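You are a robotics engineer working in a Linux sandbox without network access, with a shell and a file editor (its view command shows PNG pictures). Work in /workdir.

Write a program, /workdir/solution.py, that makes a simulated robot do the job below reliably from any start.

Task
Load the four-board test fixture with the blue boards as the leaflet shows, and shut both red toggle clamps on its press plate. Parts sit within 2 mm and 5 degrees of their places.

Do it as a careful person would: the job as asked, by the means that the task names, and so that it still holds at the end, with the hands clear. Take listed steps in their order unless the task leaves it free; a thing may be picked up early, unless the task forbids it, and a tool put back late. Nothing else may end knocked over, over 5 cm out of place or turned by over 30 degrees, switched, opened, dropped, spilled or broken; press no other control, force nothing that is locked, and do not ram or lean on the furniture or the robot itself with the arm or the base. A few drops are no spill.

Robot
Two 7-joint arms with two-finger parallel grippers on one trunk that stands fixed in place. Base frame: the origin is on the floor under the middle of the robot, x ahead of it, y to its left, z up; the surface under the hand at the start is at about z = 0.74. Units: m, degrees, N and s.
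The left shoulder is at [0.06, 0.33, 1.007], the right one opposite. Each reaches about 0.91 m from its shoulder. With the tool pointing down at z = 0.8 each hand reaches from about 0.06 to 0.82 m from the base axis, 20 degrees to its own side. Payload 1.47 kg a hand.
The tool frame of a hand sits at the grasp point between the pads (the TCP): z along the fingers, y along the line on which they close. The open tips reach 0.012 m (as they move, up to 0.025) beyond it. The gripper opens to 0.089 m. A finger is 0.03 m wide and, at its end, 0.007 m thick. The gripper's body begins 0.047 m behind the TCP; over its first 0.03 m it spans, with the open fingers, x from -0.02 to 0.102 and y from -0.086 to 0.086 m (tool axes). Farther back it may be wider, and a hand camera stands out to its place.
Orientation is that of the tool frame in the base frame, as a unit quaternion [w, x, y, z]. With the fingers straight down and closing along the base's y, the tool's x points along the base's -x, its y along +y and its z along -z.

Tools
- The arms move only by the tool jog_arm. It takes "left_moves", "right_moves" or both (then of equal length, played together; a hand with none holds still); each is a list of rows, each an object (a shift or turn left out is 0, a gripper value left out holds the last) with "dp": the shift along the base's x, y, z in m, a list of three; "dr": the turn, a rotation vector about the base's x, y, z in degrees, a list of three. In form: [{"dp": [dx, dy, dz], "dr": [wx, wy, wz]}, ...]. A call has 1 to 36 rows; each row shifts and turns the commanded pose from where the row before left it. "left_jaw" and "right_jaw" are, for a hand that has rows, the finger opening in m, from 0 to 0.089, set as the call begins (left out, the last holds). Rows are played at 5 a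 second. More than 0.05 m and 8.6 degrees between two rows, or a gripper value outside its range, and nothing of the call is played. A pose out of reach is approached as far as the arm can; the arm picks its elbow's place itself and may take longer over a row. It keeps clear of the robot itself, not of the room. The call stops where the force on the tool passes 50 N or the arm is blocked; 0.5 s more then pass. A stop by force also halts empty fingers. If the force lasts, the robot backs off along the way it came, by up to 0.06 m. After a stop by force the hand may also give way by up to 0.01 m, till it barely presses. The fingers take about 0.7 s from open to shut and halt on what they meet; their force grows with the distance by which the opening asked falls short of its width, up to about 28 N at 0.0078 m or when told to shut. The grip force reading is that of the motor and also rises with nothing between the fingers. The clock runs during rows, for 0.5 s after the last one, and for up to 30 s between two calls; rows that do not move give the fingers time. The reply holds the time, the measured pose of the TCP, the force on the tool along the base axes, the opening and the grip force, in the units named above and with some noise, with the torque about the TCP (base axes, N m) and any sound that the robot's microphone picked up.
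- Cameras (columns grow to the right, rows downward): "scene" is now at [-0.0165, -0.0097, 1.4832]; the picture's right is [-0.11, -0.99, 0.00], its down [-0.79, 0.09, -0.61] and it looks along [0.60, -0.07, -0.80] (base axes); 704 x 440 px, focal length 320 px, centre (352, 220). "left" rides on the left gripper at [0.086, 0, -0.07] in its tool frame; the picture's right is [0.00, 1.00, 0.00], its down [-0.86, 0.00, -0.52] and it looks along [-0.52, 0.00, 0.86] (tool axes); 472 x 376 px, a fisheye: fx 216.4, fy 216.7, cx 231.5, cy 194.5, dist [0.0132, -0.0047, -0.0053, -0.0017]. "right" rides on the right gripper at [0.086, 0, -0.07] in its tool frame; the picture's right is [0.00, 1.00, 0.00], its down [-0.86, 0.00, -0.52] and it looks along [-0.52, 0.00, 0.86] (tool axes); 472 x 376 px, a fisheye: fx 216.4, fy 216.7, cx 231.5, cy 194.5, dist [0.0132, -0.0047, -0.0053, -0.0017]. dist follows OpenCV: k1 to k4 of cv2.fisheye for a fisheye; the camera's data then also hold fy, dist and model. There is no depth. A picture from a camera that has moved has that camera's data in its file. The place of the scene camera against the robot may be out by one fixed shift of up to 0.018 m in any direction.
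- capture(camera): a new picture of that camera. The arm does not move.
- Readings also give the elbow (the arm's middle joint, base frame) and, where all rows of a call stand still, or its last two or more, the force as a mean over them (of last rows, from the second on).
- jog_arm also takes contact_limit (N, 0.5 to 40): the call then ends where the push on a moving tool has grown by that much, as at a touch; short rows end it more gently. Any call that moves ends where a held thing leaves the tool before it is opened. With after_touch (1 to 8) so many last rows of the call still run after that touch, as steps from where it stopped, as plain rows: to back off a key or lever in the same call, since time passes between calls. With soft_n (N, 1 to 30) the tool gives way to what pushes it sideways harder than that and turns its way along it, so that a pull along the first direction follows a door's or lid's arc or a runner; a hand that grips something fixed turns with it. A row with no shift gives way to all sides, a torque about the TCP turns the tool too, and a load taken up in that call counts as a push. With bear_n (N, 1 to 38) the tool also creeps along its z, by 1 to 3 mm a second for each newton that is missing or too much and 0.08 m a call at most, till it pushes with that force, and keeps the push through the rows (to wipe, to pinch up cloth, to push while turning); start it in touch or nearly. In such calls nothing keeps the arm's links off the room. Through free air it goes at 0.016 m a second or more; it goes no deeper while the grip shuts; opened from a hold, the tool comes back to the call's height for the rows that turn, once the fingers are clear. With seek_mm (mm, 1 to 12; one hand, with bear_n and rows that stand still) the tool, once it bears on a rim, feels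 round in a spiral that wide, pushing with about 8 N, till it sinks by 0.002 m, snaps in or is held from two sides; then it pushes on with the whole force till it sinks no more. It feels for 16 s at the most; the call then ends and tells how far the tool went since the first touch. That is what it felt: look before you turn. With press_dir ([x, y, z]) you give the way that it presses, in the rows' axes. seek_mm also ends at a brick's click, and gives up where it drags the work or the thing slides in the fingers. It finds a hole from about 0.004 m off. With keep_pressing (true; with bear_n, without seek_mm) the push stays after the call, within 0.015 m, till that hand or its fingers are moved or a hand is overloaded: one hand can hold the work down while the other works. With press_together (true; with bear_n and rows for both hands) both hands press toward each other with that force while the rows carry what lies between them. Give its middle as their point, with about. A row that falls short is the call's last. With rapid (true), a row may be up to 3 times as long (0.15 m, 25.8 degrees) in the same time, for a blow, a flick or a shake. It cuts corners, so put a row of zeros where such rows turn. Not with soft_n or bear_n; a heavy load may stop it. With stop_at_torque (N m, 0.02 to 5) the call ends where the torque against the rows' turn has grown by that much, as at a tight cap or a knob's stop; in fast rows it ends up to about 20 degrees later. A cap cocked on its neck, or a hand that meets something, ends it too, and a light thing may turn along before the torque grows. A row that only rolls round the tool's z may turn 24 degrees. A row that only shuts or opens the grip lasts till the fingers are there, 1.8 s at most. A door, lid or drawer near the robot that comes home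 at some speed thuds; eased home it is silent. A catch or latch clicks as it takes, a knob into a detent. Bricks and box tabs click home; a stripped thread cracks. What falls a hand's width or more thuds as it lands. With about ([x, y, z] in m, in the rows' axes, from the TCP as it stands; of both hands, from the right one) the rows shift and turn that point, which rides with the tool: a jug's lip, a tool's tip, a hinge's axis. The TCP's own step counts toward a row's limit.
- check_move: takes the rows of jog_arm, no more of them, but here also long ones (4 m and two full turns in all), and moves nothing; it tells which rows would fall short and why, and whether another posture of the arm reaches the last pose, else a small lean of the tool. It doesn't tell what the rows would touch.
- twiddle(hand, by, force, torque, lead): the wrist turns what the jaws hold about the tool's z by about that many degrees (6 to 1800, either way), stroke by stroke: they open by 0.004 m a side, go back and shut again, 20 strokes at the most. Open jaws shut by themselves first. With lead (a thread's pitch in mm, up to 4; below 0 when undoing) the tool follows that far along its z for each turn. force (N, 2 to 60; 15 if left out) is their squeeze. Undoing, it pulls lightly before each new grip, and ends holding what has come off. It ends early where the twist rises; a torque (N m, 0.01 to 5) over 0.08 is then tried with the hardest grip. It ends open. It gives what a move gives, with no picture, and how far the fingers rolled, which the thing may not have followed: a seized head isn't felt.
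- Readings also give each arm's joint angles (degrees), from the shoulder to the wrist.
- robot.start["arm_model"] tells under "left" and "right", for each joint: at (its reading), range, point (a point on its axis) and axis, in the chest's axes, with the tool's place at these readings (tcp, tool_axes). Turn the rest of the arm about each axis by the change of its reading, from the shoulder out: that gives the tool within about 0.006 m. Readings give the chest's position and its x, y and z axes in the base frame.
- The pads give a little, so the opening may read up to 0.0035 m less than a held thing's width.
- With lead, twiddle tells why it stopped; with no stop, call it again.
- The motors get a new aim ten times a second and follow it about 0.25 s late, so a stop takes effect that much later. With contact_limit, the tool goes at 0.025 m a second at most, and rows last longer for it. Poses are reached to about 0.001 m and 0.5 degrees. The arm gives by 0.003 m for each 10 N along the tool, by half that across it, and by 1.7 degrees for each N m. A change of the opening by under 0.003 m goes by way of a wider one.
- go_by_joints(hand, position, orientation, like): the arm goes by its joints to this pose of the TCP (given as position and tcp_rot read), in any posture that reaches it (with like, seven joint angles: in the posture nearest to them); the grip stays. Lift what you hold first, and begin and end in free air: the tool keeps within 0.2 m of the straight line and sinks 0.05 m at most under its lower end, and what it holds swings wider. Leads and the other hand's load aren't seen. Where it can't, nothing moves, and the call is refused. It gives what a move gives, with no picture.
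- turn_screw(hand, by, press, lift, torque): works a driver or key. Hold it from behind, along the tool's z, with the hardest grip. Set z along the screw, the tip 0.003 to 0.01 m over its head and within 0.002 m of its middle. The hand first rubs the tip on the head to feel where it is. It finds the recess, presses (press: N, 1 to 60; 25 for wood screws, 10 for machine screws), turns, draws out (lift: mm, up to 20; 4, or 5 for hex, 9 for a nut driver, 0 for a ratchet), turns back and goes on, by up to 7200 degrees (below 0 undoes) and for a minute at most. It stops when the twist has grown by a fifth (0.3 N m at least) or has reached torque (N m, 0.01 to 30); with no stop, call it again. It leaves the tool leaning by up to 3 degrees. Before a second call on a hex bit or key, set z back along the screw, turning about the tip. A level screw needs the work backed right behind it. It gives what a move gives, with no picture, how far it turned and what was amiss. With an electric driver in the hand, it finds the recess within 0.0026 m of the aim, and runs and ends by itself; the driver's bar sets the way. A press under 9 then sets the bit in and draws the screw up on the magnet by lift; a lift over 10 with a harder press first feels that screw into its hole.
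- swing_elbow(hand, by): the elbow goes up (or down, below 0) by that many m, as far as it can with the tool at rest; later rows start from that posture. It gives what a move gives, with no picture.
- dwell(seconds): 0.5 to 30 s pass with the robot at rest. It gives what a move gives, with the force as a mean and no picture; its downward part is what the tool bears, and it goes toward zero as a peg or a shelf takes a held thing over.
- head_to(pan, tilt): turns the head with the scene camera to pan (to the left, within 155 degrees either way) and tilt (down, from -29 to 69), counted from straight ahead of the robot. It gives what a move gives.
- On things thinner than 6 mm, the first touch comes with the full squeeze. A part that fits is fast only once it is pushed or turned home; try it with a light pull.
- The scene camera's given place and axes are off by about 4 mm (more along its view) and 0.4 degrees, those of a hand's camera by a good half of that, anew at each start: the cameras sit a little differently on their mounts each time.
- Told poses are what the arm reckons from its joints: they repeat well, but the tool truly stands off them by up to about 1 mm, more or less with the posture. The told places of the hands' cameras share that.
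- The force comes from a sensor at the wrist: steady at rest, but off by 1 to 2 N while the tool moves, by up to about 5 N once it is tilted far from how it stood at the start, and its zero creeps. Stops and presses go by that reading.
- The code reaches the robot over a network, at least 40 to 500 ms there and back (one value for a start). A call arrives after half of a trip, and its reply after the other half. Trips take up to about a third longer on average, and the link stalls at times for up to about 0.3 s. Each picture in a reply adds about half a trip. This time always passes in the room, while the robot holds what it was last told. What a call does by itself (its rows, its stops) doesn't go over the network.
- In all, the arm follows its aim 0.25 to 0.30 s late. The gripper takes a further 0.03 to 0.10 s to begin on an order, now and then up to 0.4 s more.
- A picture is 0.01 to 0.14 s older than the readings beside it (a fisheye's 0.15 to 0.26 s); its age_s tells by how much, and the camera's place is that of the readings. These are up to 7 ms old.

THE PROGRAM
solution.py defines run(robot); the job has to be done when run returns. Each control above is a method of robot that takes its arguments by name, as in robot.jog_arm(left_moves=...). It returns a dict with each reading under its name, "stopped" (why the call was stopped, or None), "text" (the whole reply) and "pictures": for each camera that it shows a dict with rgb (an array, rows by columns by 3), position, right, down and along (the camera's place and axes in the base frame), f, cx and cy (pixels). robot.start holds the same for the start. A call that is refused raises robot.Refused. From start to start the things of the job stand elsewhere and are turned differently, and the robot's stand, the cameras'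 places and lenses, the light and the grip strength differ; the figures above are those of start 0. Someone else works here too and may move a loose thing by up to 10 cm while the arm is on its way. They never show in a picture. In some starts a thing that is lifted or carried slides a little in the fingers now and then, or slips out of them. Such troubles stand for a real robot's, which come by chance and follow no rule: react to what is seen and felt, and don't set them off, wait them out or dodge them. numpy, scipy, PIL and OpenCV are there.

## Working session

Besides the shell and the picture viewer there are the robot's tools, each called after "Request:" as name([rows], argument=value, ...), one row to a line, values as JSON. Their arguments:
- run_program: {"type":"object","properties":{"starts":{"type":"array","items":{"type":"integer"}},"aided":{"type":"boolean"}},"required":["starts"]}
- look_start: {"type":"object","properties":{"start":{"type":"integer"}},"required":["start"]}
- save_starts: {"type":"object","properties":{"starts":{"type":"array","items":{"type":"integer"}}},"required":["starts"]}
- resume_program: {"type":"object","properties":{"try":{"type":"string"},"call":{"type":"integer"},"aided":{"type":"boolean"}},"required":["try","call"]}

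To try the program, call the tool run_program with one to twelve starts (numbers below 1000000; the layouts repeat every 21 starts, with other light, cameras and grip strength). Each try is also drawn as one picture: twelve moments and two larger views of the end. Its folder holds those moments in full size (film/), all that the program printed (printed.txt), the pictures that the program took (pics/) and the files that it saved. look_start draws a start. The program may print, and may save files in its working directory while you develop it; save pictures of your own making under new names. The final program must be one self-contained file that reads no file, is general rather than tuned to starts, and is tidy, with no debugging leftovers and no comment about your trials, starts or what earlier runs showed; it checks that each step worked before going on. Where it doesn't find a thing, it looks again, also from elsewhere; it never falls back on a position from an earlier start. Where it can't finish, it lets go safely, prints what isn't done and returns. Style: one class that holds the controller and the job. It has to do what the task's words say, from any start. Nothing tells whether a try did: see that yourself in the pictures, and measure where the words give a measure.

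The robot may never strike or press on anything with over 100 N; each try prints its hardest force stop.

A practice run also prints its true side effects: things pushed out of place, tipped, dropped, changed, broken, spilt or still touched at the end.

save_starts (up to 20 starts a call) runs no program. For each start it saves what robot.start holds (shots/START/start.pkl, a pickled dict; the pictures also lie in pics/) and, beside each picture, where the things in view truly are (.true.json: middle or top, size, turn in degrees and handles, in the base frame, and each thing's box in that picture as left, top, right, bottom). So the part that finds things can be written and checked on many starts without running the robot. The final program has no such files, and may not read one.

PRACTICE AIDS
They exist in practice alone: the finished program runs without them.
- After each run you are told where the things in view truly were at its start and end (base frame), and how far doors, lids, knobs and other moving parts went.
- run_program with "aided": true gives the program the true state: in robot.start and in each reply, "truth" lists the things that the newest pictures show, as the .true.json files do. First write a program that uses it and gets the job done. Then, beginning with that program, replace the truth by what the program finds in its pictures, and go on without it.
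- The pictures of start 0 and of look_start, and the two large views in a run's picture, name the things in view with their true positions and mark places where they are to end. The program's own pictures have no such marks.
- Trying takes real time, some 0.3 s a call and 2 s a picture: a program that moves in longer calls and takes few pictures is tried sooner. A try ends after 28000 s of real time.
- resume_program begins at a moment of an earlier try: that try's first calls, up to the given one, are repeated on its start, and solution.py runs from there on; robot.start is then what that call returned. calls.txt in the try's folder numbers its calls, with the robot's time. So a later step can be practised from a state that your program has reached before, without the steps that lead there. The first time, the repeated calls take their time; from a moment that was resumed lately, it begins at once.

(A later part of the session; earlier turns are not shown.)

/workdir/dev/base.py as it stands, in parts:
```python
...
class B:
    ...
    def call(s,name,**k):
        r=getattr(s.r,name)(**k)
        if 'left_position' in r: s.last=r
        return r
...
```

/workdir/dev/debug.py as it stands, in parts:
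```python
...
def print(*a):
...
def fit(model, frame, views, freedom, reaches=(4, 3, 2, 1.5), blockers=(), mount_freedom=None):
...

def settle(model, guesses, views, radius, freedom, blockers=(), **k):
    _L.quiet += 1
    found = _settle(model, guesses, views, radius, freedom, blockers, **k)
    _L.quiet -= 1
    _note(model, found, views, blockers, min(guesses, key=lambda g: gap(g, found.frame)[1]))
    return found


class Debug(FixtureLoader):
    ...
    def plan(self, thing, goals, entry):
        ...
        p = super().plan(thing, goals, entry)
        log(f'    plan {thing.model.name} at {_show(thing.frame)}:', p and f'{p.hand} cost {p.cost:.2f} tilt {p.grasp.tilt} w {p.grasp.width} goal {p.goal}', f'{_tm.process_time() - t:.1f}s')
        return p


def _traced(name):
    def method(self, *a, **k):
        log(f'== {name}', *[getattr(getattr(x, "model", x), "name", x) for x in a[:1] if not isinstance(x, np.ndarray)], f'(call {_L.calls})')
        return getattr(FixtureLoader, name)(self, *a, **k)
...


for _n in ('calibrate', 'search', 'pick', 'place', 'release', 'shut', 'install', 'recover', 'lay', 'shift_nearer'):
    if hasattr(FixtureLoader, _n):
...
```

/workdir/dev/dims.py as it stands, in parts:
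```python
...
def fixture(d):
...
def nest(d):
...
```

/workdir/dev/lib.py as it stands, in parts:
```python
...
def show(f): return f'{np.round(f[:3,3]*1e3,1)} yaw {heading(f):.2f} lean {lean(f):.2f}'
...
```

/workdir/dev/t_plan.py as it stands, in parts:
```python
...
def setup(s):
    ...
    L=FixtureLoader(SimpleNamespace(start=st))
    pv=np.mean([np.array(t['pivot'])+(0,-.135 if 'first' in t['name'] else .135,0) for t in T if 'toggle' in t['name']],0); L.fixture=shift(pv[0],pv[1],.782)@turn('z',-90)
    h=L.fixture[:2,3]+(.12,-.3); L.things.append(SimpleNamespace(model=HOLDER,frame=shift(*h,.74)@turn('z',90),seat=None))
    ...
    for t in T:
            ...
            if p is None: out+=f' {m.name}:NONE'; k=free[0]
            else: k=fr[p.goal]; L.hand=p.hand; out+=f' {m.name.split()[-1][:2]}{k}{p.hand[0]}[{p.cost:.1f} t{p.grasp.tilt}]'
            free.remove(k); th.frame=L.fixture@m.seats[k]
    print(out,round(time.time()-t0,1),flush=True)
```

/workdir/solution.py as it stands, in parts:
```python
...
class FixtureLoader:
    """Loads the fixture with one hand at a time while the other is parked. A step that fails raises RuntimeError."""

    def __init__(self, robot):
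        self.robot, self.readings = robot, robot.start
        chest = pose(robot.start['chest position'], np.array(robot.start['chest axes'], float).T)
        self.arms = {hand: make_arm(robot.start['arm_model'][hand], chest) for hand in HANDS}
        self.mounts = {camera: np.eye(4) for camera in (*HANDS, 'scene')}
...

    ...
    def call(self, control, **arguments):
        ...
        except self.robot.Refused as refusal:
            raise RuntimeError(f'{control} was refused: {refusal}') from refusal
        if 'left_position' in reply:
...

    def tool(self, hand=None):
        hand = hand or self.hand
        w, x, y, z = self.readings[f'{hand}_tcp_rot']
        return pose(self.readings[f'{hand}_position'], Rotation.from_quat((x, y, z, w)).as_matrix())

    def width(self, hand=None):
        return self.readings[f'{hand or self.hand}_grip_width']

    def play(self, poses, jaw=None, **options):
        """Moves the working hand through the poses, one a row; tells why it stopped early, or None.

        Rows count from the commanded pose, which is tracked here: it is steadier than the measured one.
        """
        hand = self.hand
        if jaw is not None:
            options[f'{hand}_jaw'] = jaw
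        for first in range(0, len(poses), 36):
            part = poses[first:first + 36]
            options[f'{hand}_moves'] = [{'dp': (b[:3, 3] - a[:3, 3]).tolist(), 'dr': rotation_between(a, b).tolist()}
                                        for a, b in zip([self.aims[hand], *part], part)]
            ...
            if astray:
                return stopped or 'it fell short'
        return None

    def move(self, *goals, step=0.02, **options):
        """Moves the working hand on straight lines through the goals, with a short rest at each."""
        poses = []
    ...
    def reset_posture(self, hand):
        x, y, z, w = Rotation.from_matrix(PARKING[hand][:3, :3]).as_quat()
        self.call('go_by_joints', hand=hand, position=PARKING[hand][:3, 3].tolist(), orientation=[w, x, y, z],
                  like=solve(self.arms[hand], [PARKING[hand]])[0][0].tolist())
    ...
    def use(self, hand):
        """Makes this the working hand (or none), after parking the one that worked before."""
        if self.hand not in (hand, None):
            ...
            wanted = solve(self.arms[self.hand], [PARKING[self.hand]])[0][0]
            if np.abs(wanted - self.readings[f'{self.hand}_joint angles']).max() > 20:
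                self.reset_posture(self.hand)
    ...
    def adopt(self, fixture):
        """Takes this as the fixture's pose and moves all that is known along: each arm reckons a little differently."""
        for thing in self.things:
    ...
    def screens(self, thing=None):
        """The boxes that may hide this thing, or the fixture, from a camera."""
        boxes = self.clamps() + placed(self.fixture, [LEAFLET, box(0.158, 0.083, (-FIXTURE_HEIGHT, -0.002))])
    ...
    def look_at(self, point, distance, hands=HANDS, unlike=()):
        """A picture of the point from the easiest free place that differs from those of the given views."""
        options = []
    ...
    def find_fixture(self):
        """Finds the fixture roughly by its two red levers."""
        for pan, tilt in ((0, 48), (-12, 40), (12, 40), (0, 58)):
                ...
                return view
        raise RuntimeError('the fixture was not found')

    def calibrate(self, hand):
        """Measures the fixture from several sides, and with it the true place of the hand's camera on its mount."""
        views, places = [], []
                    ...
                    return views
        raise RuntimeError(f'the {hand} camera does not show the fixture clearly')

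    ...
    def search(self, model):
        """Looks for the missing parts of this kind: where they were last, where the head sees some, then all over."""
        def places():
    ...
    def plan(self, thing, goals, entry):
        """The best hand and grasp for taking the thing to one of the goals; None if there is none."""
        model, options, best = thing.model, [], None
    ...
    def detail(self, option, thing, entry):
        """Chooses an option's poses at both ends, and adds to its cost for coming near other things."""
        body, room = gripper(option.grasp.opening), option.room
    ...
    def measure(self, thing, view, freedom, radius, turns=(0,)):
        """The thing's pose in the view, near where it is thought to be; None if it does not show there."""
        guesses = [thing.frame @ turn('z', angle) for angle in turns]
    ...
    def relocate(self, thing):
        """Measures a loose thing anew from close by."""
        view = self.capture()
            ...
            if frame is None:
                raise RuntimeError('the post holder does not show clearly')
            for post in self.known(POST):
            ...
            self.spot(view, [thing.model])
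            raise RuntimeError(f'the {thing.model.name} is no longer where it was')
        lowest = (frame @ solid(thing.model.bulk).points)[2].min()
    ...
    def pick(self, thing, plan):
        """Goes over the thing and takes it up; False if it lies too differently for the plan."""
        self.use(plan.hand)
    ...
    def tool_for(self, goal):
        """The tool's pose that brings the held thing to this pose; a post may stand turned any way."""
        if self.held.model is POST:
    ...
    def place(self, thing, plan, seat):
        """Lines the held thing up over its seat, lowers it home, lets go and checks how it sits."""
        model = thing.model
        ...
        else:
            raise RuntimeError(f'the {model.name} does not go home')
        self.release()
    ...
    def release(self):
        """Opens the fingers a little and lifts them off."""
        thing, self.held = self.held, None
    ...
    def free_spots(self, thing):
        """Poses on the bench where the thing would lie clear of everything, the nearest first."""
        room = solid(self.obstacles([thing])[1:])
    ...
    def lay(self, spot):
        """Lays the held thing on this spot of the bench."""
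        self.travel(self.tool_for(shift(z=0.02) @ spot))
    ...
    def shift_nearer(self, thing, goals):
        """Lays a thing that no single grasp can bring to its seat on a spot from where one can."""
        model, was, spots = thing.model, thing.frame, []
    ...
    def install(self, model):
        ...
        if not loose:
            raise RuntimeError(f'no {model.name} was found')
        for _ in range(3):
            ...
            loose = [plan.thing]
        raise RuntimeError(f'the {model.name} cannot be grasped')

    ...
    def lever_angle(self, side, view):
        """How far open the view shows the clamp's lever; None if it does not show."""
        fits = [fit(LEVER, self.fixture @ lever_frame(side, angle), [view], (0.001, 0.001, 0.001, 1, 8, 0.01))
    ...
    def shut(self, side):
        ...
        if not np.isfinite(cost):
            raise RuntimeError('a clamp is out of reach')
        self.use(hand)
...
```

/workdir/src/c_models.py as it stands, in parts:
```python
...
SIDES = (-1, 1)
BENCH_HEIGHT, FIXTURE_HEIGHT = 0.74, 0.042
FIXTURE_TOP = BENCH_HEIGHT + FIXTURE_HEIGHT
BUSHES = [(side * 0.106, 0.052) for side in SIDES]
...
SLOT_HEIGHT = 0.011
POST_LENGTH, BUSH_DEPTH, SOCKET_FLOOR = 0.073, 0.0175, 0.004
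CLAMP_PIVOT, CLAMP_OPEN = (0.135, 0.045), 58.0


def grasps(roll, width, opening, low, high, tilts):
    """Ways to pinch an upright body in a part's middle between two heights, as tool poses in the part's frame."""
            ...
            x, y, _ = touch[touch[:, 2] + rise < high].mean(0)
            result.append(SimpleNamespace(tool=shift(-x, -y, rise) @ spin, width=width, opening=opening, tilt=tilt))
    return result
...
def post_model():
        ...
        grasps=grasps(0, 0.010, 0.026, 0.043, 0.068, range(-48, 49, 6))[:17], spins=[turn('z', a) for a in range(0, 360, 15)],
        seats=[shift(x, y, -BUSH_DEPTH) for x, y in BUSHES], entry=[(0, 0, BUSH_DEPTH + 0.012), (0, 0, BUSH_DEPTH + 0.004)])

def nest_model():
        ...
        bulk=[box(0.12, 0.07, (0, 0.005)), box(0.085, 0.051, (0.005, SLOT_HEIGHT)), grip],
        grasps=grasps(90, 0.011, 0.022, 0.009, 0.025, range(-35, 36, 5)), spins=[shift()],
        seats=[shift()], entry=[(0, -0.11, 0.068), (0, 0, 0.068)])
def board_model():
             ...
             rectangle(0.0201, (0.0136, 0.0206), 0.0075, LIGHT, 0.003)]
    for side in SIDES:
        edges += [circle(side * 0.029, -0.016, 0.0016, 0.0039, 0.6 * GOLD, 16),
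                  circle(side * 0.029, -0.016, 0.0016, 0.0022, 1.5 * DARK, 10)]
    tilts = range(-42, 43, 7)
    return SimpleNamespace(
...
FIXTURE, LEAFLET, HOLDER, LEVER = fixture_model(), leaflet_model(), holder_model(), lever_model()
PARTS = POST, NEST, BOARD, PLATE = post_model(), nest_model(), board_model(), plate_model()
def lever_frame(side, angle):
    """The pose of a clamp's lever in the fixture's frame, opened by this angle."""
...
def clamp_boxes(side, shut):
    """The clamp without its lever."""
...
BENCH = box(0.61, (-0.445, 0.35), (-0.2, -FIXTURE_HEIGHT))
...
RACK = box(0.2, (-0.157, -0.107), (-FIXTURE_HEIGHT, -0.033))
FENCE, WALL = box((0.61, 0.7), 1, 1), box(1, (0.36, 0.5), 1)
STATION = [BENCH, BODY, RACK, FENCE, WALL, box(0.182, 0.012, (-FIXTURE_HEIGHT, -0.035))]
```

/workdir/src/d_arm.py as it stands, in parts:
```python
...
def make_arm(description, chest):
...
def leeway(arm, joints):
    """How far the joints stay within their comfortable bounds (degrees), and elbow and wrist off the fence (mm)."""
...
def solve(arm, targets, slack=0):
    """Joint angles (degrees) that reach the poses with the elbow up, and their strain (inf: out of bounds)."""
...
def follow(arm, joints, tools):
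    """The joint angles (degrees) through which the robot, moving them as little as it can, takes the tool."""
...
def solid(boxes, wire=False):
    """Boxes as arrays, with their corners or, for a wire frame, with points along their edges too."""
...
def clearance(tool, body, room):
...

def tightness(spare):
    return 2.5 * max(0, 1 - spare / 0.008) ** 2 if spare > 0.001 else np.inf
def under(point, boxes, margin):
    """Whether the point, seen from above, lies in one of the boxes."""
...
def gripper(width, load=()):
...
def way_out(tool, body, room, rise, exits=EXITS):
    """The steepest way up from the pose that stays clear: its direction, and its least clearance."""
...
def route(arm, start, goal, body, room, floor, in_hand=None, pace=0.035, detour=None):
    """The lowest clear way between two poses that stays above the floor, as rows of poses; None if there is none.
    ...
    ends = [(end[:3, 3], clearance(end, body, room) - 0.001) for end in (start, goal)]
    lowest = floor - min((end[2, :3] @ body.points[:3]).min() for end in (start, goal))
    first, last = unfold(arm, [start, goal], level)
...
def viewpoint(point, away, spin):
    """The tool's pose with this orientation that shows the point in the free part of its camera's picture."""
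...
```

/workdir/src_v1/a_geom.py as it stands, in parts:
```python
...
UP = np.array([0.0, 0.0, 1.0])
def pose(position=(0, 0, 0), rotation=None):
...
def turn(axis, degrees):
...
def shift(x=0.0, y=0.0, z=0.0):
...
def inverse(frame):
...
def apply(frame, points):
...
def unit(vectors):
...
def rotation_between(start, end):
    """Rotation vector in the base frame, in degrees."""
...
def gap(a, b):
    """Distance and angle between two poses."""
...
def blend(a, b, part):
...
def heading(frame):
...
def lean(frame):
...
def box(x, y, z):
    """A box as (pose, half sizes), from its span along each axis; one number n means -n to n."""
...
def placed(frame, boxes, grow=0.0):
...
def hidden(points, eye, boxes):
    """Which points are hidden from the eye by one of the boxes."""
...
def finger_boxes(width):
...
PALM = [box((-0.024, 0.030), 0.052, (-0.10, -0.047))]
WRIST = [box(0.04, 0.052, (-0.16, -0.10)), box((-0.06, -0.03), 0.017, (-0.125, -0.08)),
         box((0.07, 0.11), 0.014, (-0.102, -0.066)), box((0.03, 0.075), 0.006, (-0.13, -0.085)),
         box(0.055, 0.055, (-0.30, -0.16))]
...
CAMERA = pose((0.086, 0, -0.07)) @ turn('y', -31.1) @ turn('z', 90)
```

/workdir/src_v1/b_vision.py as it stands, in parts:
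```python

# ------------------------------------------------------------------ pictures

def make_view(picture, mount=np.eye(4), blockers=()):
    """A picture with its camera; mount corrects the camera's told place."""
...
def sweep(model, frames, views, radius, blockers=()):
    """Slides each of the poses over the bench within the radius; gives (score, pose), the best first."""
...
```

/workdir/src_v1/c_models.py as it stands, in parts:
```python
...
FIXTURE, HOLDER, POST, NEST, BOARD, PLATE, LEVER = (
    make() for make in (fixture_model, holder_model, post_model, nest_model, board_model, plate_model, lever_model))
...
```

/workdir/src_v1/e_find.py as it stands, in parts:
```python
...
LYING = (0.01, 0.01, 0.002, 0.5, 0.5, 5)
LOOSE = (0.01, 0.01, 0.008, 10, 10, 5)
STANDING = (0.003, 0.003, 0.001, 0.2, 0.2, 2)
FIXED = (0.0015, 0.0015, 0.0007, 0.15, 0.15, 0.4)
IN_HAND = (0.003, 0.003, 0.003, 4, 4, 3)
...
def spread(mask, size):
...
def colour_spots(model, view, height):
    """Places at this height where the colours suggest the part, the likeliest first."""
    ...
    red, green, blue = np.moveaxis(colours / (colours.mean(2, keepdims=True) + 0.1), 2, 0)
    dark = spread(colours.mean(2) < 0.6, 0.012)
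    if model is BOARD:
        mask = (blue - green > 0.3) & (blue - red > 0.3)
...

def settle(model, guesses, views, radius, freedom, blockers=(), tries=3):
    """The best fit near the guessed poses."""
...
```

```bash
cd /workdir && python - <<'E'
p='src/e_find.py'; s=open(p).read()
a=s.index("    dark = spread(colours.mean(2) < 0.6, 0.012)\n"); b=s.index("    else:\n        redness")
s=s[:a]+'''    light = colours.mean(2)
    if model is BOARD:
        mask = ndimage.binary_closing((blue - green > 0.2) & (blue - red > 0.1), np.ones((11, 11)))
        score = spread(mask, 0.016) - spread(mask, 0.05)
    elif model is NEST:
        brown = (red - green > 0.35) & (red - blue > 0.35)
        score = 3 * spread((light < 0.6) & (red - blue < 0.3), 0.012) * (spread(brown, 0.035) - 0.3)
    elif model is PLATE:
        pale = (blue - green > 0.04) & (blue - red > -0.04) & (blue - green < 0.3) & (light > 0.7)
        score = 4 * spread(light < 0.7, 0.018) * (spread(pale, 0.035) - 0.2)
    elif model is HOLDER:
        score = spread(light < 0.7, 0.016) - 1.5 * spread(light < 0.7, 0.05)
'''+s[b:]
a=s.index("def settle(")
s=s[:a]+'''def settle(model, guesses, views, radius, freedom, blockers=(), tries=3, reaches=(3, 3, 2, 2, 1.5), besides=()):
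    """The best fit near the guessed poses that is none of the poses besides."""
    def new(frame):
        return all(gap(frame, other)[0] > 0.008 for other in besides)

    starts = [frame for _, frame in sweep(model, guesses, views, radius, blockers) if new(frame)][:tries]
    fits = [fit(model, frame, views, freedom, reaches, blockers) for frame in starts]
    return max((found for found in fits if new(found.frame)), key=lambda found: found.quality,
               default=SimpleNamespace(frame=guesses[0], quality=0.0, count=0))


def settle_tumbled(model, spot, view, blockers, besides):
    """The best fit of a part that may lie tilted and on other things, on the line of sight to a spot on the bench."""
    def varied(frame, rises, tilts, turns):
        mark = apply(frame, model.mark * UP)
        sight = view.frame[:3, 3] - mark
        leans = [shift()] + [turn('z', a) @ turn('x', tilt) @ turn('z', -a)
                             for tilt, step in tilts for a in range(0, 360, step)]
        return [shift(*mark + sight * rise / sight[2]) @ tilted @ pose(rotation=frame[:3, :3]) @ turn('z', a)
                @ shift(z=-model.mark) for rise in rises for tilted in leans for a in turns]

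    guesses = varied(shift(*spot), (0.005, 0.03, 0.055), ((20, 60), (42, 30)), range(0, 360, 15))
    best = settle(model, guesses, [view], 0.026, TUMBLED, blockers, 12, (8, 6, 4, 3, 3, 2, 2, 1.5), besides)
    for _ in range(2):
        guesses = varied(best.frame, (-0.012, 0, 0.012), ((8, 60),), (-5, 0, 5))
        found = settle(model, guesses, [view], 0.01, TUMBLED, blockers, 5, (4, 3, 3, 2, 2, 1.5), besides)
        best = max(best, found, key=lambda result: result.quality)
    return best
'''
s=s.replace("STANDING = (","TUMBLED = (0.015, 0.015, 0.015, 12, 12, 8)\nSTANDING = (")
open(p,'w').write(s)

p='src/c_models.py'; s=open(p).read()
s=s.replace("entry=[(0, 0, BUSH_DEPTH + 0.012), (0, 0, BUSH_DEPTH + 0.004)])","entry=[(0, 0, BUSH_DEPTH + 0.03), (0, 0, BUSH_DEPTH + 0.01)])")
open(p,'w').write(s)
E
cat > src/f_job.py <<'E'


# ------------------------------------------------------------------ the controller and the job

HANDS = ('left', 'right')
WIDE = 0.089
HOVER = 0.045
MOST_TROUBLES = 20
TRIALS = [(0, 0), (0, 0), (0.001, 0), (-0.001, 0), (0, 0.001), (0, -0.001)]
PARKING = {hand: shift(0.34, side * 0.35, 1.06) @ turn('x', 180) for hand, side in zip(HANDS, (1, -1))}
ROUND_THE_BENCH = [(0, -0.22), (-0.28, -0.25), (-0.42, -0.1), (-0.27, 0.03), (0, 0), (0.27, 0.05), (0.42, -0.1),
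                   (0.28, -0.25)]


class FixtureLoader:
    """Loads the fixture with one hand at a time while the other is parked. A step that fails raises RuntimeError."""

    def __init__(self, robot):
        self.robot, self.readings = robot, robot.start
        chest = pose(robot.start['chest position'], np.array(robot.start['chest axes'], float).T)
        self.arms = {hand: make_arm(robot.start['arm_model'][hand], chest) for hand in HANDS}
        self.mounts = {camera: np.eye(4) for camera in (*HANDS, 'scene')}
        self.aims = {hand: self.tool(hand) for hand in HANDS}
        self.heard = ''
        self.hand = None
        self.held = None
        self.fixture = None
        self.fixture_by = {}
        self.levers = {side: CLAMP_OPEN for side in SIDES}
        self.things = []
        self.lost = []
        self.inspected = True

    # ---- readings and moves

    def call(self, control, **arguments):
        try:
            reply = getattr(self.robot, control)(**arguments)
        except self.robot.Refused as refusal:
            raise RuntimeError(f'{control} was refused: {refusal}') from refusal
        if 'left_position' in reply:
            self.readings = reply
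        self.heard += str(reply.get('heard', ''))
        return reply

    def tool(self, hand=None):
        hand = hand or self.hand
        w, x, y, z = self.readings[f'{hand}_tcp_rot']
        return pose(self.readings[f'{hand}_position'], Rotation.from_quat((x, y, z, w)).as_matrix())

    def width(self, hand=None):
        return self.readings[f'{hand or self.hand}_grip_width']

    def joints(self):
        return np.array(self.readings[f'{self.hand}_joint angles'], float)

    def play(self, poses, jaw=None, **options):
        """Moves the working hand through the poses, one a row; tells why it stopped early, or None.

        Rows count from the commanded pose, which is tracked here: it is steadier than the measured one.
        """
        hand = self.hand
        if jaw is not None:
            options[f'{hand}_jaw'] = jaw
        for first in range(0, len(poses), 36):
            part = poses[first:first + 36]
            options[f'{hand}_moves'] = [{'dp': (b[:3, 3] - a[:3, 3]).tolist(), 'dr': rotation_between(a, b).tolist()}
                                        for a, b in zip([self.aims[hand], *part], part)]
            stopped = self.call('jog_arm', **options)['stopped']
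            astray = stopped or 'bear_n' in options or gap(part[-1], self.tool())[0] > 0.01
            self.aims[hand] = self.tool() if astray else part[-1]
            if self.held and self.width() < 0.5 * self.held.grasp.width:
                thing, self.held = self.held, None
                thing.frame = self.tool() @ thing.in_hand
                self.lose(thing)
                raise RuntimeError(f'the {thing.model.name} slipped out of the fingers')
            if astray:
                return stopped or 'it fell short'
        return None

    def move(self, *goals, step=0.02, **options):
        """Moves the working hand on straight lines through the goals, with a short rest at each."""
        poses = []
        for a, b in zip([self.aims[self.hand], *goals], goals):
            count = int(np.ceil(max(gap(a, b)[0] / step, gap(a, b)[1] / 5, 1e-6)))
            poses += [blend(a, b, (k + 1) / count) for k in range(count)] + [b]
        return self.play(poses, **options)

    def set_jaw(self, opening):
        self.play([self.aims[self.hand]] * 2, opening)

    def raise_elbow(self):
        self.call('swing_elbow', hand=self.hand, by=0.15)
        self.aims[self.hand] = self.tool()

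    def reset_posture(self, hand):
        x, y, z, w = Rotation.from_matrix(PARKING[hand][:3, :3]).as_quat()
        self.call('go_by_joints', hand=hand, position=PARKING[hand][:3, 3].tolist(), orientation=[w, x, y, z],
                  like=solve(self.arms[hand], [PARKING[hand]])[0][0].tolist())
        self.aims[hand] = self.tool(hand)

    def use(self, hand):
        """Makes this the working hand (or none), after parking the one that worked before."""
        if self.hand not in (hand, None):
            self.travel(PARKING[self.hand], WIDE)
            if np.abs(solve(self.arms[self.hand], [PARKING[self.hand]])[0][0] - self.joints()).max() > 20:
                self.reset_posture(self.hand)
        self.hand = hand
        if hand in self.fixture_by:
            self.adopt(self.fixture_by[hand])

    def adopt(self, fixture):
        """Takes this as the fixture's pose and moves all that is known along: each arm reckons a little differently."""
        for thing in self.things:
            thing.frame = fixture @ inverse(self.fixture) @ thing.frame
        self.fixture = fixture
        for arm in self.arms.values():
            arm.fence = apply(fixture, (FENCE_DISTANCE, 0, 0))[1]

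    # ---- what is in the way

    def known(self, model):
        return [thing for thing in self.things if thing.model is model]

    def on_fixture(self, thing):
        return clearance(thing.frame, solid(thing.model.bulk, wire=True), solid(placed(self.fixture, [LOAD_SPACE]))) < 0

    def clamps(self, without=None):
        boxes = []
        for side, angle in self.levers.items():
            boxes += clamp_boxes(side, angle < CLAMP_OPEN / 2)
            if side != without:
                boxes += placed(lever_frame(side, angle), LEVER.bulk)
        return placed(self.fixture, boxes)

    def bulks(self, without=None):
        return [body for thing in self.things if thing is not without for body in placed(thing.frame, thing.model.bulk)]

    def room(self, hand, without=None, lever=None):
        parked = placed(PARKING[HANDS[hand == 'left']], [box(0.13, 0.13, (-0.45, 0.04))])
        return solid(placed(self.fixture, STATION) + self.clamps(lever) + self.bulks(without or self.held) + parked)

    def screens(self, thing=None):
        """The boxes that may hide this thing, or the fixture, from a camera."""
        return self.clamps() + placed(self.fixture, [box(0.158, 0.083, (-FIXTURE_HEIGHT, -0.002))]) + self.bulks(thing)

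    def floor(self):
        """The height above which a hand travels; it is greater while a part may stand anywhere."""
        return self.fixture[2, 3] + (0.085 if self.lost else 0.033)

    def way(self, hand, start, goal, width, thing=None, in_hand=None):
        """Rows of poses for this hand with this load, or None. A post is not carried along the fixture's back edge."""
        arm, room = self.arms[hand], self.room(hand, thing)
        if thing is None:
            return route(arm, start, goal, gripper(width), room, self.floor())
        behind = (inverse(self.fixture) @ start)[1, 3] - BUSHES[0][1]
        detour = -behind * self.fixture[:3, 1] if thing.model is POST and behind > 0.015 else None
        return route(arm, start, goal, gripper(width, placed(in_hand, thing.model.bulk)), room, self.floor(), in_hand,
                     0.01 if thing.model is POST else 0.02, detour)

    def travel(self, goal, jaw=None):
        """Takes the working hand round everything to the goal, raising its elbow where that would stray."""
        hand, arm = self.hand, self.arms[self.hand]
        rows = self.way(hand, self.aims[hand], goal, max(self.width(), jaw or 0), self.held,
                        self.held and self.held.in_hand)
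        if rows is None:
            raise RuntimeError(f'the {hand} hand has no clear way')

        def easy_rows():
            return np.r_[leeway(arm, follow(arm, self.joints(), rows)).min(1) < -10, True].argmax()

        while rows:
            if easy_rows() < min(len(rows), 3):
                self.raise_elbow()
            count = max(1, easy_rows())
            stopped = self.play(rows[:count], jaw)
            if stopped:
                raise RuntimeError(f'the {hand} hand did not get there: {stopped}')
            rows = rows[count:]
        now, upright = leeway(arm, np.array([self.joints(), solve(arm, [goal])[0][0]])).min(1)
        if now < min(10, upright - 10):
            self.raise_elbow()
        if gap(self.tool(), goal)[0] > 0.006:
            raise RuntimeError(f'the {hand} hand did not get there')
        self.aims[hand] = blend(goal, self.tool(), 0.5)

    # ---- looking

    def view_of(self, camera, picture):
        blockers = []
        for hand in HANDS:
            own = finger_boxes(self.width(hand)) + PALM
            blockers += placed(self.tool(hand), own if hand == camera else own + WRIST, 0.0015)
        return make_view(picture, self.mounts[camera], blockers)

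    def capture(self, camera=None):
        camera = camera or self.hand
        if self.held:
            self.held.frame = self.tool() @ self.held.in_hand
        return self.view_of(camera, self.call('capture', camera=camera)['pictures'][camera])

    def look_at(self, point, distance, hands=HANDS, unlike=(), slant=0):
        """A picture of the point from the easiest free place that differs from those of the given views."""
        options, body = [], gripper(WIDE)
        leans = [(0, tilt) for tilt in (-15, 0, 15, 30, 45)] + [(swing, 30) for swing in (-60, 60) if slant]
        for hand in hands:
            arm, room = self.arms[hand], self.room(hand)
            outward = heading(pose(rotation=np.outer(point - arm.shoulder, (1, 0, 0))))
            tools = [viewpoint(point, distance, turn('z', outward + swing) @ turn('y', 180 - tilt) @ turn('z', roll))
                     for swing, tilt in leans for roll in range(30, 331, 30)]
            for tool, strain in zip(tools, solve(arm, tools)[1]):
                eye = tool @ CAMERA
                if np.isfinite(strain) and clearance(tool, body, room) > 0.025 and underside(tool, body) > self.floor():
                    way, angle = gap(self.tool(hand), tool)
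                    steepness = np.degrees(np.arccos(unit(eye[:3, 3] - point)[2])) - slant
                    cost = strain + 2 * way + angle / 200 + (steepness / (20 if slant else 45)) ** 2
                    cost += 0.7 * (hand != self.hand) + 3 * hidden(point[None] + 0.02 * UP, eye[:3, 3], self.screens()).sum()
                    cost += 3 * sum(gap(eye, v.frame)[1] < (180 if slant else 75) and gap(eye, v.frame)[0] < 0.8 * distance
                                    for v in unlike)
                    options.append((cost, hand, tool))
        for _, hand, tool in sorted(options, key=lambda option: option[0])[:10]:
            if self.way(hand, self.tool(hand), tool, WIDE):
                self.use(hand)
                self.travel(tool, WIDE)
                return self.capture()
        return None

    def find_fixture(self):
        """Finds the fixture roughly by its two red levers."""
        for pan, tilt in ((0, 48), (-12, 40), (12, 40), (0, 58)):
            self.call('head_to', pan=pan, tilt=tilt)
            view = self.capture('scene')
            grip = apply(lever_frame(1, CLAMP_OPEN), 0.0625 * UP)
            spots = colour_spots(LEVER, view, FIXTURE_TOP + grip[2])[:14]
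            fits = []
            for left, right in ((a, b) for a in spots for b in spots if abs(a[1] - b[1] - 2 * grip[0]) < 0.04):
                angle = np.degrees(np.arctan2(*(right - left)[1::-1]))
                guesses = [shift(*(left + right)[:2] / 2, FIXTURE_TOP) @ turn('z', angle + a) for a in range(-4, 5, 2)]
                fits.append(settle(FIXTURE, guesses, [view], 0.02, LYING))
            best = max(fits, key=lambda found: found.quality, default=None)
            if best and best.quality > 0.3:
                self.adopt(best.frame)
                return view
        raise RuntimeError('the fixture was not found')

    def find_leaflet(self, views):
        """Finds the leaflet that stands behind the fixture, so as to keep clear of it."""
        self.things = [thing for thing in self.things if thing.model is not LEAFLET]
        guesses = [self.fixture @ shift(x, 0.125, -FIXTURE_HEIGHT) @ turn('z', angle)
                   for x in np.arange(-0.16, 0.17, 0.08) for angle in range(-10, 11, 2)]
        found = settle(LEAFLET, guesses, views, 0.042, LYING, self.screens())
        self.things.append(SimpleNamespace(model=LEAFLET, frame=found.frame, seat=None))

    def calibrate(self, hand):
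        """Measures the fixture from several sides, and with it the true place of the hand's camera on its mount."""
        views, places = [], []
        for away in (0.26, 0.2, 0.24, 0.28, 0.22, 0.25):
            view = self.look_at(self.fixture[:3, 3], away, [hand], views)
            if view is None:
                continue
            guesses = [self.fixture @ turn('z', angle) for angle in range(-3, 4)]
            found = settle(FIXTURE, guesses, [view], 0.016 if views else 0.03, (0.01, 0.01, 0.01, 0.5, 0.5, 3), tries=5)
            if found.quality < 0.75:
                continue
            if not views:
                self.adopt(shift(*found.frame[:2, 3], FIXTURE_TOP) @ turn('z', heading(found.frame)))
            views.append(view)
            places.append(found.frame[:3, 3] - self.fixture[:3, 3])
            if len(views) >= 3:
                slopes = np.vstack([np.c_[np.eye(3)[:, :2], -view.told[:3, :3]] for view in views])
                x, y, *mount = np.linalg.solve(slopes.T @ slopes + 0.03 * np.eye(5), slopes.T @ np.ravel(places))
                for view in views:
                    view.frame = view.told @ pose(mount)
                found = fit(FIXTURE, shift(x, y) @ self.fixture, views, (0.005, 0.005, 3e-5, 0.005, 0.005, 1),
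                            (3, 3, 2, 2, 1.5), mount_freedom=(0.004, 0.004, 0.004, 0.5, 0.5, 0.5))
                if found.quality > 0.85:
                    self.adopt(found.frame)
                    self.fixture_by[hand], self.mounts[hand] = found.frame, pose(mount) @ found.mount
                    for view in views:
                        view.frame = view.told @ self.mounts[hand]
                    return views
        raise RuntimeError(f'the {hand} camera does not show the fixture clearly')

    # ---- searching for parts

    def lose(self, thing):
        self.things = [other for other in self.things if other is not thing]
        self.lost.append(thing)

    def note(self, model, frame):
        """Adds a thing that was found; the posts come with their holder."""
        self.things.append(SimpleNamespace(model=model, frame=frame, seat=None))
        if len(self.known(model)) == model.count:
            self.lost = [thing for thing in self.lost if thing.model is not model]
        if model is HOLDER:
            for socket in SOCKETS:
                self.note(POST, frame @ socket)

    def leads(self, model, view, level):
        """Places this high above the bench where the view suggests a part of this kind; those not yet taken first."""
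        height = self.fixture[2, 3] - FIXTURE_HEIGHT + level
        spots = colour_spots(model, view, height + model.mark)
        spots = spots[~hidden(spots, view.frame[:3, 3], [*self.clamps(), *placed(self.known(LEAFLET)[0].frame, LEAFLET.bulk)])]
        spots = spots[(np.abs(apply(inverse(self.fixture @ BENCH[0]), spots)[:, :2]) < BENCH[1][:2]).all(1)]
        taken = [body for thing in self.known(model) for body in placed(thing.frame, model.bulk, 0.006)]
        order = np.argsort(hidden(spots - (view.frame[:3, 3] - spots) / 3, view.frame[:3, 3], taken), kind='stable')
        return spots[order] - model.mark * UP

    def accept(self, model, found):
        if found.quality > 0.55 and found.count > 40 and lean(found.frame) < 70:
            self.note(model, found.frame)

    def spot(self, view, models=(BOARD, NEST, PLATE, HOLDER)):
        """Notes the parts of these kinds that the view shows lying flat on the bench and that were not known."""
        for model in models:
            for place in self.leads(model, view, 0)[:8] if len(self.known(model)) < model.count else ():
                taken = [body for thing in self.known(model) for body in placed(thing.frame, model.bulk)]
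                taken += [] if model is BOARD else placed(self.fixture, STATION[1:]) + self.bulks()
                if len(self.known(model)) < model.count and not under(place, taken, 0.006):
                    self.accept(model, settle(model, [shift(*place) @ turn('z', a) for a in model.turns], [view], 0.024,
                                              LOOSE if model is BOARD else LYING, self.screens(),
                                              besides=[thing.frame for thing in self.known(model)]))

    def spot_tumbled(self, view, model, near):
        """Notes a part of this kind that the view shows near this place, however it lies."""
        spots = [spot for spot in self.leads(model, view, 0) if np.linalg.norm(spot[:2] - near[:2]) < 0.2]
        screens = self.clamps() + placed(self.fixture, [box(0.158, 0.083, (-FIXTURE_HEIGHT, -0.002))])
        for spot in spots[:2]:
            if len(self.known(model)) < model.count:
                self.accept(model, settle_tumbled(model, spot, view, screens, [t.frame for t in self.known(model)]))

    def search(self, model):
        """Looks for the missing parts of this kind: where they were last, where the head sees some, then all over."""
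        last = [np.r_[thing.frame[:2, 3], BENCH_HEIGHT + 0.02] for thing in self.lost if thing.model is model][-1:]

        def places():
            yield from last * 2
            self.use(None)
            yield from self.leads(model, self.capture('scene'), 0)[:4]
            yield from apply(self.fixture, [(x, y, -FIXTURE_HEIGHT) for x, y in ROUND_THE_BENCH])

        views = []
        for place in places() if len(self.known(model)) < model.count else ():
            view = self.look_at(place, 0.26, unlike=views[-1:])
            if view:
                views.append(view)
                self.spot(view)
                if last or len(views) > 4:
                    self.spot_tumbled(view, model, place)
            if len(self.known(model)) == model.count:
                break

    def search_posts(self):
        self.search(HOLDER)

    # ---- checking the parts

    def measure(self, thing, view, freedom, radius, changes=(np.eye(4),)):
        """The thing's pose in the view, near where it is thought to be; None if it does not show there."""
        guesses = [thing.frame @ change for change in changes]
        found = settle(thing.model, guesses, [view], radius, freedom, self.screens(thing))
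        return found.frame if found.quality > 0.5 and found.count > 20 else None

    def seats_in(self, model, view):
        """The seats for this kind of part as the view shows them, or None; those of the boards go with the nest."""
        base = self.known(NEST)[0] if model is BOARD else SimpleNamespace(model=FIXTURE, frame=self.fixture)
        found = settle(base.model, [base.frame], [view], 0.003, FIXED, self.screens(base))
        return [found.frame @ seat for seat in model.seats] if found.quality > 0.5 and found.count > 40 else None

    def check_seat(self, thing, view):
        """Measures the thing and notes the seat in which it sits, if any; False if the view does not tell."""
        frame, seats = self.measure(thing, view, IN_HAND, 0.005), self.seats_in(thing.model, view)
        if frame is None or seats is None:
            return False
        thing.frame = frame
        thing.seat = next((k for k, seat in enumerate(seats) if gap(frame, seat) < (0.0018, 0) and gap(frame, seat)[1] < 2.5), None)
        return True

    def confirm_seats(self, things):
        """Looks at the things from up to three sides till each is seen in a seat; one that never shows is lost."""
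        views, seen = [], []
        while things and len(views) < 3:
            views.append(self.look_at(self.fixture[:3, 3], 0.21, unlike=views))
            if views[-1] is None:
                raise RuntimeError('there is no place from which to look at the fixture')
            seen += [thing for thing in things if self.check_seat(thing, views[-1])]
            things = [thing for thing in things if thing.seat is None or all(thing is not other for other in seen)]
        for thing in things:
            if all(thing is not other for other in seen):
                self.lose(thing)

    def inspect(self):
        """Checks anew what is in the fixture; a press plate that lies on it amiss is laid aside first."""
        for plate in filter(self.on_fixture, self.known(PLATE)):
            if gap(plate.frame, self.fixture @ PLATE.seats[0])[0] < 0.006:
                self.confirm_seats([plate])
            if plate.seat is None and self.known(PLATE):
                self.shift_to(plate, self.free_spots(plate)[:60:4])
        if not any(map(self.on_fixture, self.known(PLATE))):
            self.confirm_seats([thing for thing in self.known(NEST) + self.known(BOARD) if any(
                gap(thing.frame, self.fixture @ seat)[0] < 0.005 for seat in thing.model.seats)])
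        self.inspected = not self.lost

    # ---- planning a grasp

    def holds(self, hand, model, frames, offsets):
        """The tool's poses for each pose, grasp and spin of the part, and what each costs the arm over the offsets."""
        tools = np.array([[[frame @ spin @ grasp.tool for spin in model.spins] for grasp in model.grasps]
                          for frame in frames])
        flat = tools.reshape(-1, 4, 4)
        slant = np.degrees(np.arccos(np.clip(-flat[:, 2, 2], -1, 1)))
        strain = np.where(slant < 66, 0, np.inf)
        for offset in (np.zeros(3), *offsets):
            able = np.isfinite(strain)
            if able.any():
                further = solve(self.arms[hand], shift(*self.fixture[:3, :3] @ offset) @ flat[able])[1]
                strain[able] = np.maximum(strain[able], further)
        return tools, (strain + (slant / 50) ** 2).reshape(tools.shape[:3])

    def plan(self, thing, goals, entry):
        """The best hand and grasp for taking the thing to one of the goals; None if there is none."""
        model, options, best = thing.model, [], None
        for hand in HANDS:
            room = self.room(hand, thing)
            takes, take_cost = self.holds(hand, model, [thing.frame], [HOVER * UP])
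            gives, give_cost = self.holds(hand, model, goals, entry)
            costs = take_cost.min(2) + give_cost.min(2) + [grasp.cost for grasp in model.grasps] + 0.4 * (hand != self.hand)
            options += [SimpleNamespace(cost=costs[g, k], hand=hand, room=room, goal=g, thing=thing, grasp=model.grasps[k],
                                        takes=(takes[0, k], take_cost[0, k]), gives=(gives[g, k], give_cost[g, k]))
                        for g, k in np.argwhere(np.isfinite(costs))]
        for option in sorted(options, key=lambda option: option.cost):
            if best and option.cost >= best.cost:
                break
            self.detail(option, thing, entry)
            if (option.cost < (best.cost if best else np.inf)
                    and self.way(option.hand, option.exit[-1], option.before, option.grasp.width, thing, option.in_hand)
                    and self.way(option.hand, self.tool(option.hand), option.above, option.grasp.opening)):
                best = option
        return best

    def detail(self, option, thing, entry):
        """Chooses an option's poses at both ends, and adds to its cost for coming near other things."""
        model, body, room = thing.model, gripper(option.grasp.opening), option.room
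        steps = [shift(*self.fixture[:3, :3] @ offset) for offset in entry]

        def easiest(tools, strains, steps):
            spares = [min(clearance(step @ tool, body, room) for step in steps) if np.isfinite(strain) else 0
                      for tool, strain in zip(tools, strains)]
            costs = strains - strains.min() + [tightness(spare) for spare in spares]
            option.cost += costs.min()
            return tools[costs.argmin()]

        option.take = easiest(*option.takes, [shift(), shift(z=HOVER / 2)] if model is POST else [shift()])
        option.give = easiest(*option.gives, [shift(), *steps])
        option.before, option.in_hand = steps[0] @ option.give, inverse(option.take) @ thing.frame
        option.cost += (gap(self.tool(option.hand), option.take)[1] + gap(option.take, option.give)[1]) / 400
        if not np.isfinite(option.cost):
            return
        x, y, _ = apply(inverse(self.fixture), thing.frame[:3, 3])
        between_clamps = (model is NEST or model is PLATE) and abs(x) < 0.02 and y > -0.085
        if between_clamps or (model is POST and lean(thing.frame) < 45):
            way = UP
        else:
            way, spare = way_out(option.take, gripper(option.grasp.opening, placed(option.in_hand, model.bulk)), room, HOVER)
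            option.cost += min(tightness(spare), 3) + 0.3 * np.linalg.norm(way[:2])
        option.cost += tightness(way_out(option.take, body, room, HOVER, [way])[1])
        option.above = shift(*way * HOVER) @ option.take
        option.exit = [option.above]
        if between_clamps:
            front, over = (self.fixture @ model.seats[0] @ shift(*offset) for offset in model.entry)
            raised = shift(z=max(0, over[2, 3] - thing.frame[2, 3]) / 2) @ thing.frame
            option.exit = [frame @ inverse(option.in_hand) for frame in (raised, over @ shift(y=min(y, 0)), front)]
            option.cost += solve(self.arms[option.hand], option.exit)[1].max()

    # ---- picking and placing

    def relocate(self, thing):
        """Measures a loose thing anew from close by."""
        view = self.capture()
        if thing.model is POST:
            holder = self.known(HOLDER)[0]
            frame = self.measure(holder, view, STANDING, 0.008)
            if frame is None:
                raise RuntimeError('the post holder does not show clearly')
            for post in self.known(POST):
                if any(gap(post.frame, holder.frame @ socket)[0] < 0.003 for socket in SOCKETS):
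                    post.frame = frame @ inverse(holder.frame) @ post.frame
            holder.frame = frame
            return
        frame = self.measure(thing, view, LOOSE, 0.01, [turn('z', a) for a in (-4, 0, 4, 176, 180, 184)])
        if frame is None:
            self.lose(thing)
            self.spot(view, [thing.model])
            raise RuntimeError(f'the {thing.model.name} is no longer where it was')
        lowest = underside(frame, solid(thing.model.bulk))
        thing.frame = shift(z=max(0, self.fixture[2, 3] - FIXTURE_HEIGHT - lowest)) @ frame

    def pick(self, plan):
        """Goes over the thing and takes it up; False if it lies too differently for the plan."""
        thing, name = plan.thing, plan.thing.model.name
        self.use(plan.hand)
        self.travel(plan.above, plan.grasp.opening)
        self.relocate(thing)
        take = thing.frame @ inverse(plan.in_hand)
        above = take @ inverse(plan.take) @ plan.above
        if (gap(take, plan.take)[0] > 0.012 or gap(take, plan.take)[1] > 8
                or clearance(take, gripper(plan.grasp.opening), self.room(self.hand, thing)) < 0.0005):
            return False
        if self.move(blend(take, above, 0.75), take, step=0.005, contact_limit=6):
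            if gap(self.tool(), take)[0] > 0.004:
                self.move(above)
                raise RuntimeError(f'the fingers met something on the way to the {name}')
            self.move(shift(z=0.0015) @ self.tool())
        self.set_jaw(0)
        if not -0.0045 < self.width() - plan.grasp.width < 0.0025:
            self.set_jaw(plan.grasp.opening)
            self.move(above)
            self.lose(thing)
            raise RuntimeError(f'the fingers missed the {name}')
        thing.in_hand = inverse(self.tool()) @ thing.frame
        thing.in_hand[1, 3] = plan.in_hand[1, 3]
        thing.grasp, thing.seat, self.held = plan.grasp, None, thing
        way_off = [above] if len(plan.exit) == 1 else [tool @ plan.in_hand @ inverse(thing.in_hand) for tool in plan.exit]
        if self.move(*way_off, step=0.005, contact_limit=20):
            self.move(take, step=0.005, contact_limit=8)
            self.release()
            raise RuntimeError(f'the {name} is stuck')
        return True

    def look_at_held(self):
        """A picture, and from it how the held thing sits in the fingers, in which it may have slid and swung."""
        thing, view = self.held, self.capture()
        if thing.model is not POST:
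            changes = [inverse(thing.frame) @ shift(z=-sag) @ self.tool() @ turn('y', swing) @ thing.in_hand
                       for sag in (0, 0.005, 0.01, 0.015) for swing in (-6, 0, 6)]
            frame = self.measure(thing, view, IN_HAND, 0.005, changes)
            if frame is not None:
                thing.frame, thing.in_hand = frame, inverse(self.tool()) @ frame
        return view

    def aim(self, seat):
        """The pose of the held thing's seat, measured along with the thing in one picture."""
        model = self.held.model
        seats = self.seats_in(model, self.look_at_held())
        return seats[seat] if seats else self.fixture @ model.seats[seat]

    def tool_for(self, goal):
        """The tool's pose that brings the held thing to this pose; a post may stand turned any way."""
        if self.held.model is POST:
            goal = goal @ turn('z', heading(inverse(goal) @ self.tool() @ self.held.in_hand))
        return goal @ inverse(self.held.in_hand)

    def lower(self, goal):
        """Lowers the held thing to the goal; whether it went home."""
        thing = self.held
        self.move(self.tool_for(goal @ shift(z=-0.0007)), step=0.003, contact_limit=12 if thing.model is POST else 6)
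        self.look_at_held()
        return thing.frame[2, 3] - goal[2, 3] < 0.0025 or (thing.model is POST and self.feel_for_bush())

    def feel_for_bush(self):
        """Feels round with the post till it sinks; whether a bush then holds it from the sides."""
        self.play([self.aims[self.hand]] * 3, bear_n=12, seek_mm=5, press_dir=[0, 0, -1])
        down = self.tool()
        raised = shift(z=0.003) @ down
        self.move(raised)
        inside = self.move(raised @ shift(y=0.004), step=0.001, contact_limit=5)
        self.move(raised, shift(z=0.0005) @ down, step=0.003)
        return bool(inside)

    def place(self, plan, seat):
        """Lines the held thing up over its seat, lowers it home, lets go and checks how it sits."""
        thing, model = plan.thing, plan.thing.model
        self.travel(plan.before @ plan.in_hand @ inverse(thing.in_hand))
        goal = self.aim(seat)
        outside, over = (self.tool_for(goal @ shift(*offset)) for offset in model.entry)
        home = False
        if not self.move(outside, over, step=0.005, contact_limit=8):
            for x, y in TRIALS:
                goal = self.aim(seat) @ shift(x, y)
                over = self.tool_for(goal @ shift(*model.entry[-1]))
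                self.move(over, step=0.005, contact_limit=8)
                home = self.lower(goal)
                if home:
                    break
                self.move(over, step=0.01)
        if not home:
            self.move(outside, step=0.01)
            raise RuntimeError(f'the {model.name} does not go home')
        self.release()
        if model is POST:
            thing.frame, thing.seat = self.fixture @ model.seats[seat], seat
        elif not self.check_seat(thing, self.capture()) or thing.seat is None:
            raise RuntimeError(f'the {model.name} was not seen to sit right')

    def release(self):
        """Opens the fingers a little and lifts them off."""
        thing, self.held = self.held, None
        thing.frame = self.tool() @ thing.in_hand
        self.set_jaw(thing.grasp.opening)
        way = way_out(self.tool(), gripper(thing.grasp.opening), self.room(self.hand, thing), HOVER)[0]
        self.move(shift(*way * HOVER) @ self.aims[self.hand], step=0.015)

    def free_spots(self, thing):
        """Poses on the bench where the thing would lie clear of everything, the nearest first."""
        room = solid(placed(self.fixture, STATION[1:]) + self.clamps() + self.bulks(thing))
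        body = solid(placed(shift(), thing.model.bulk, 0.025), wire=True)
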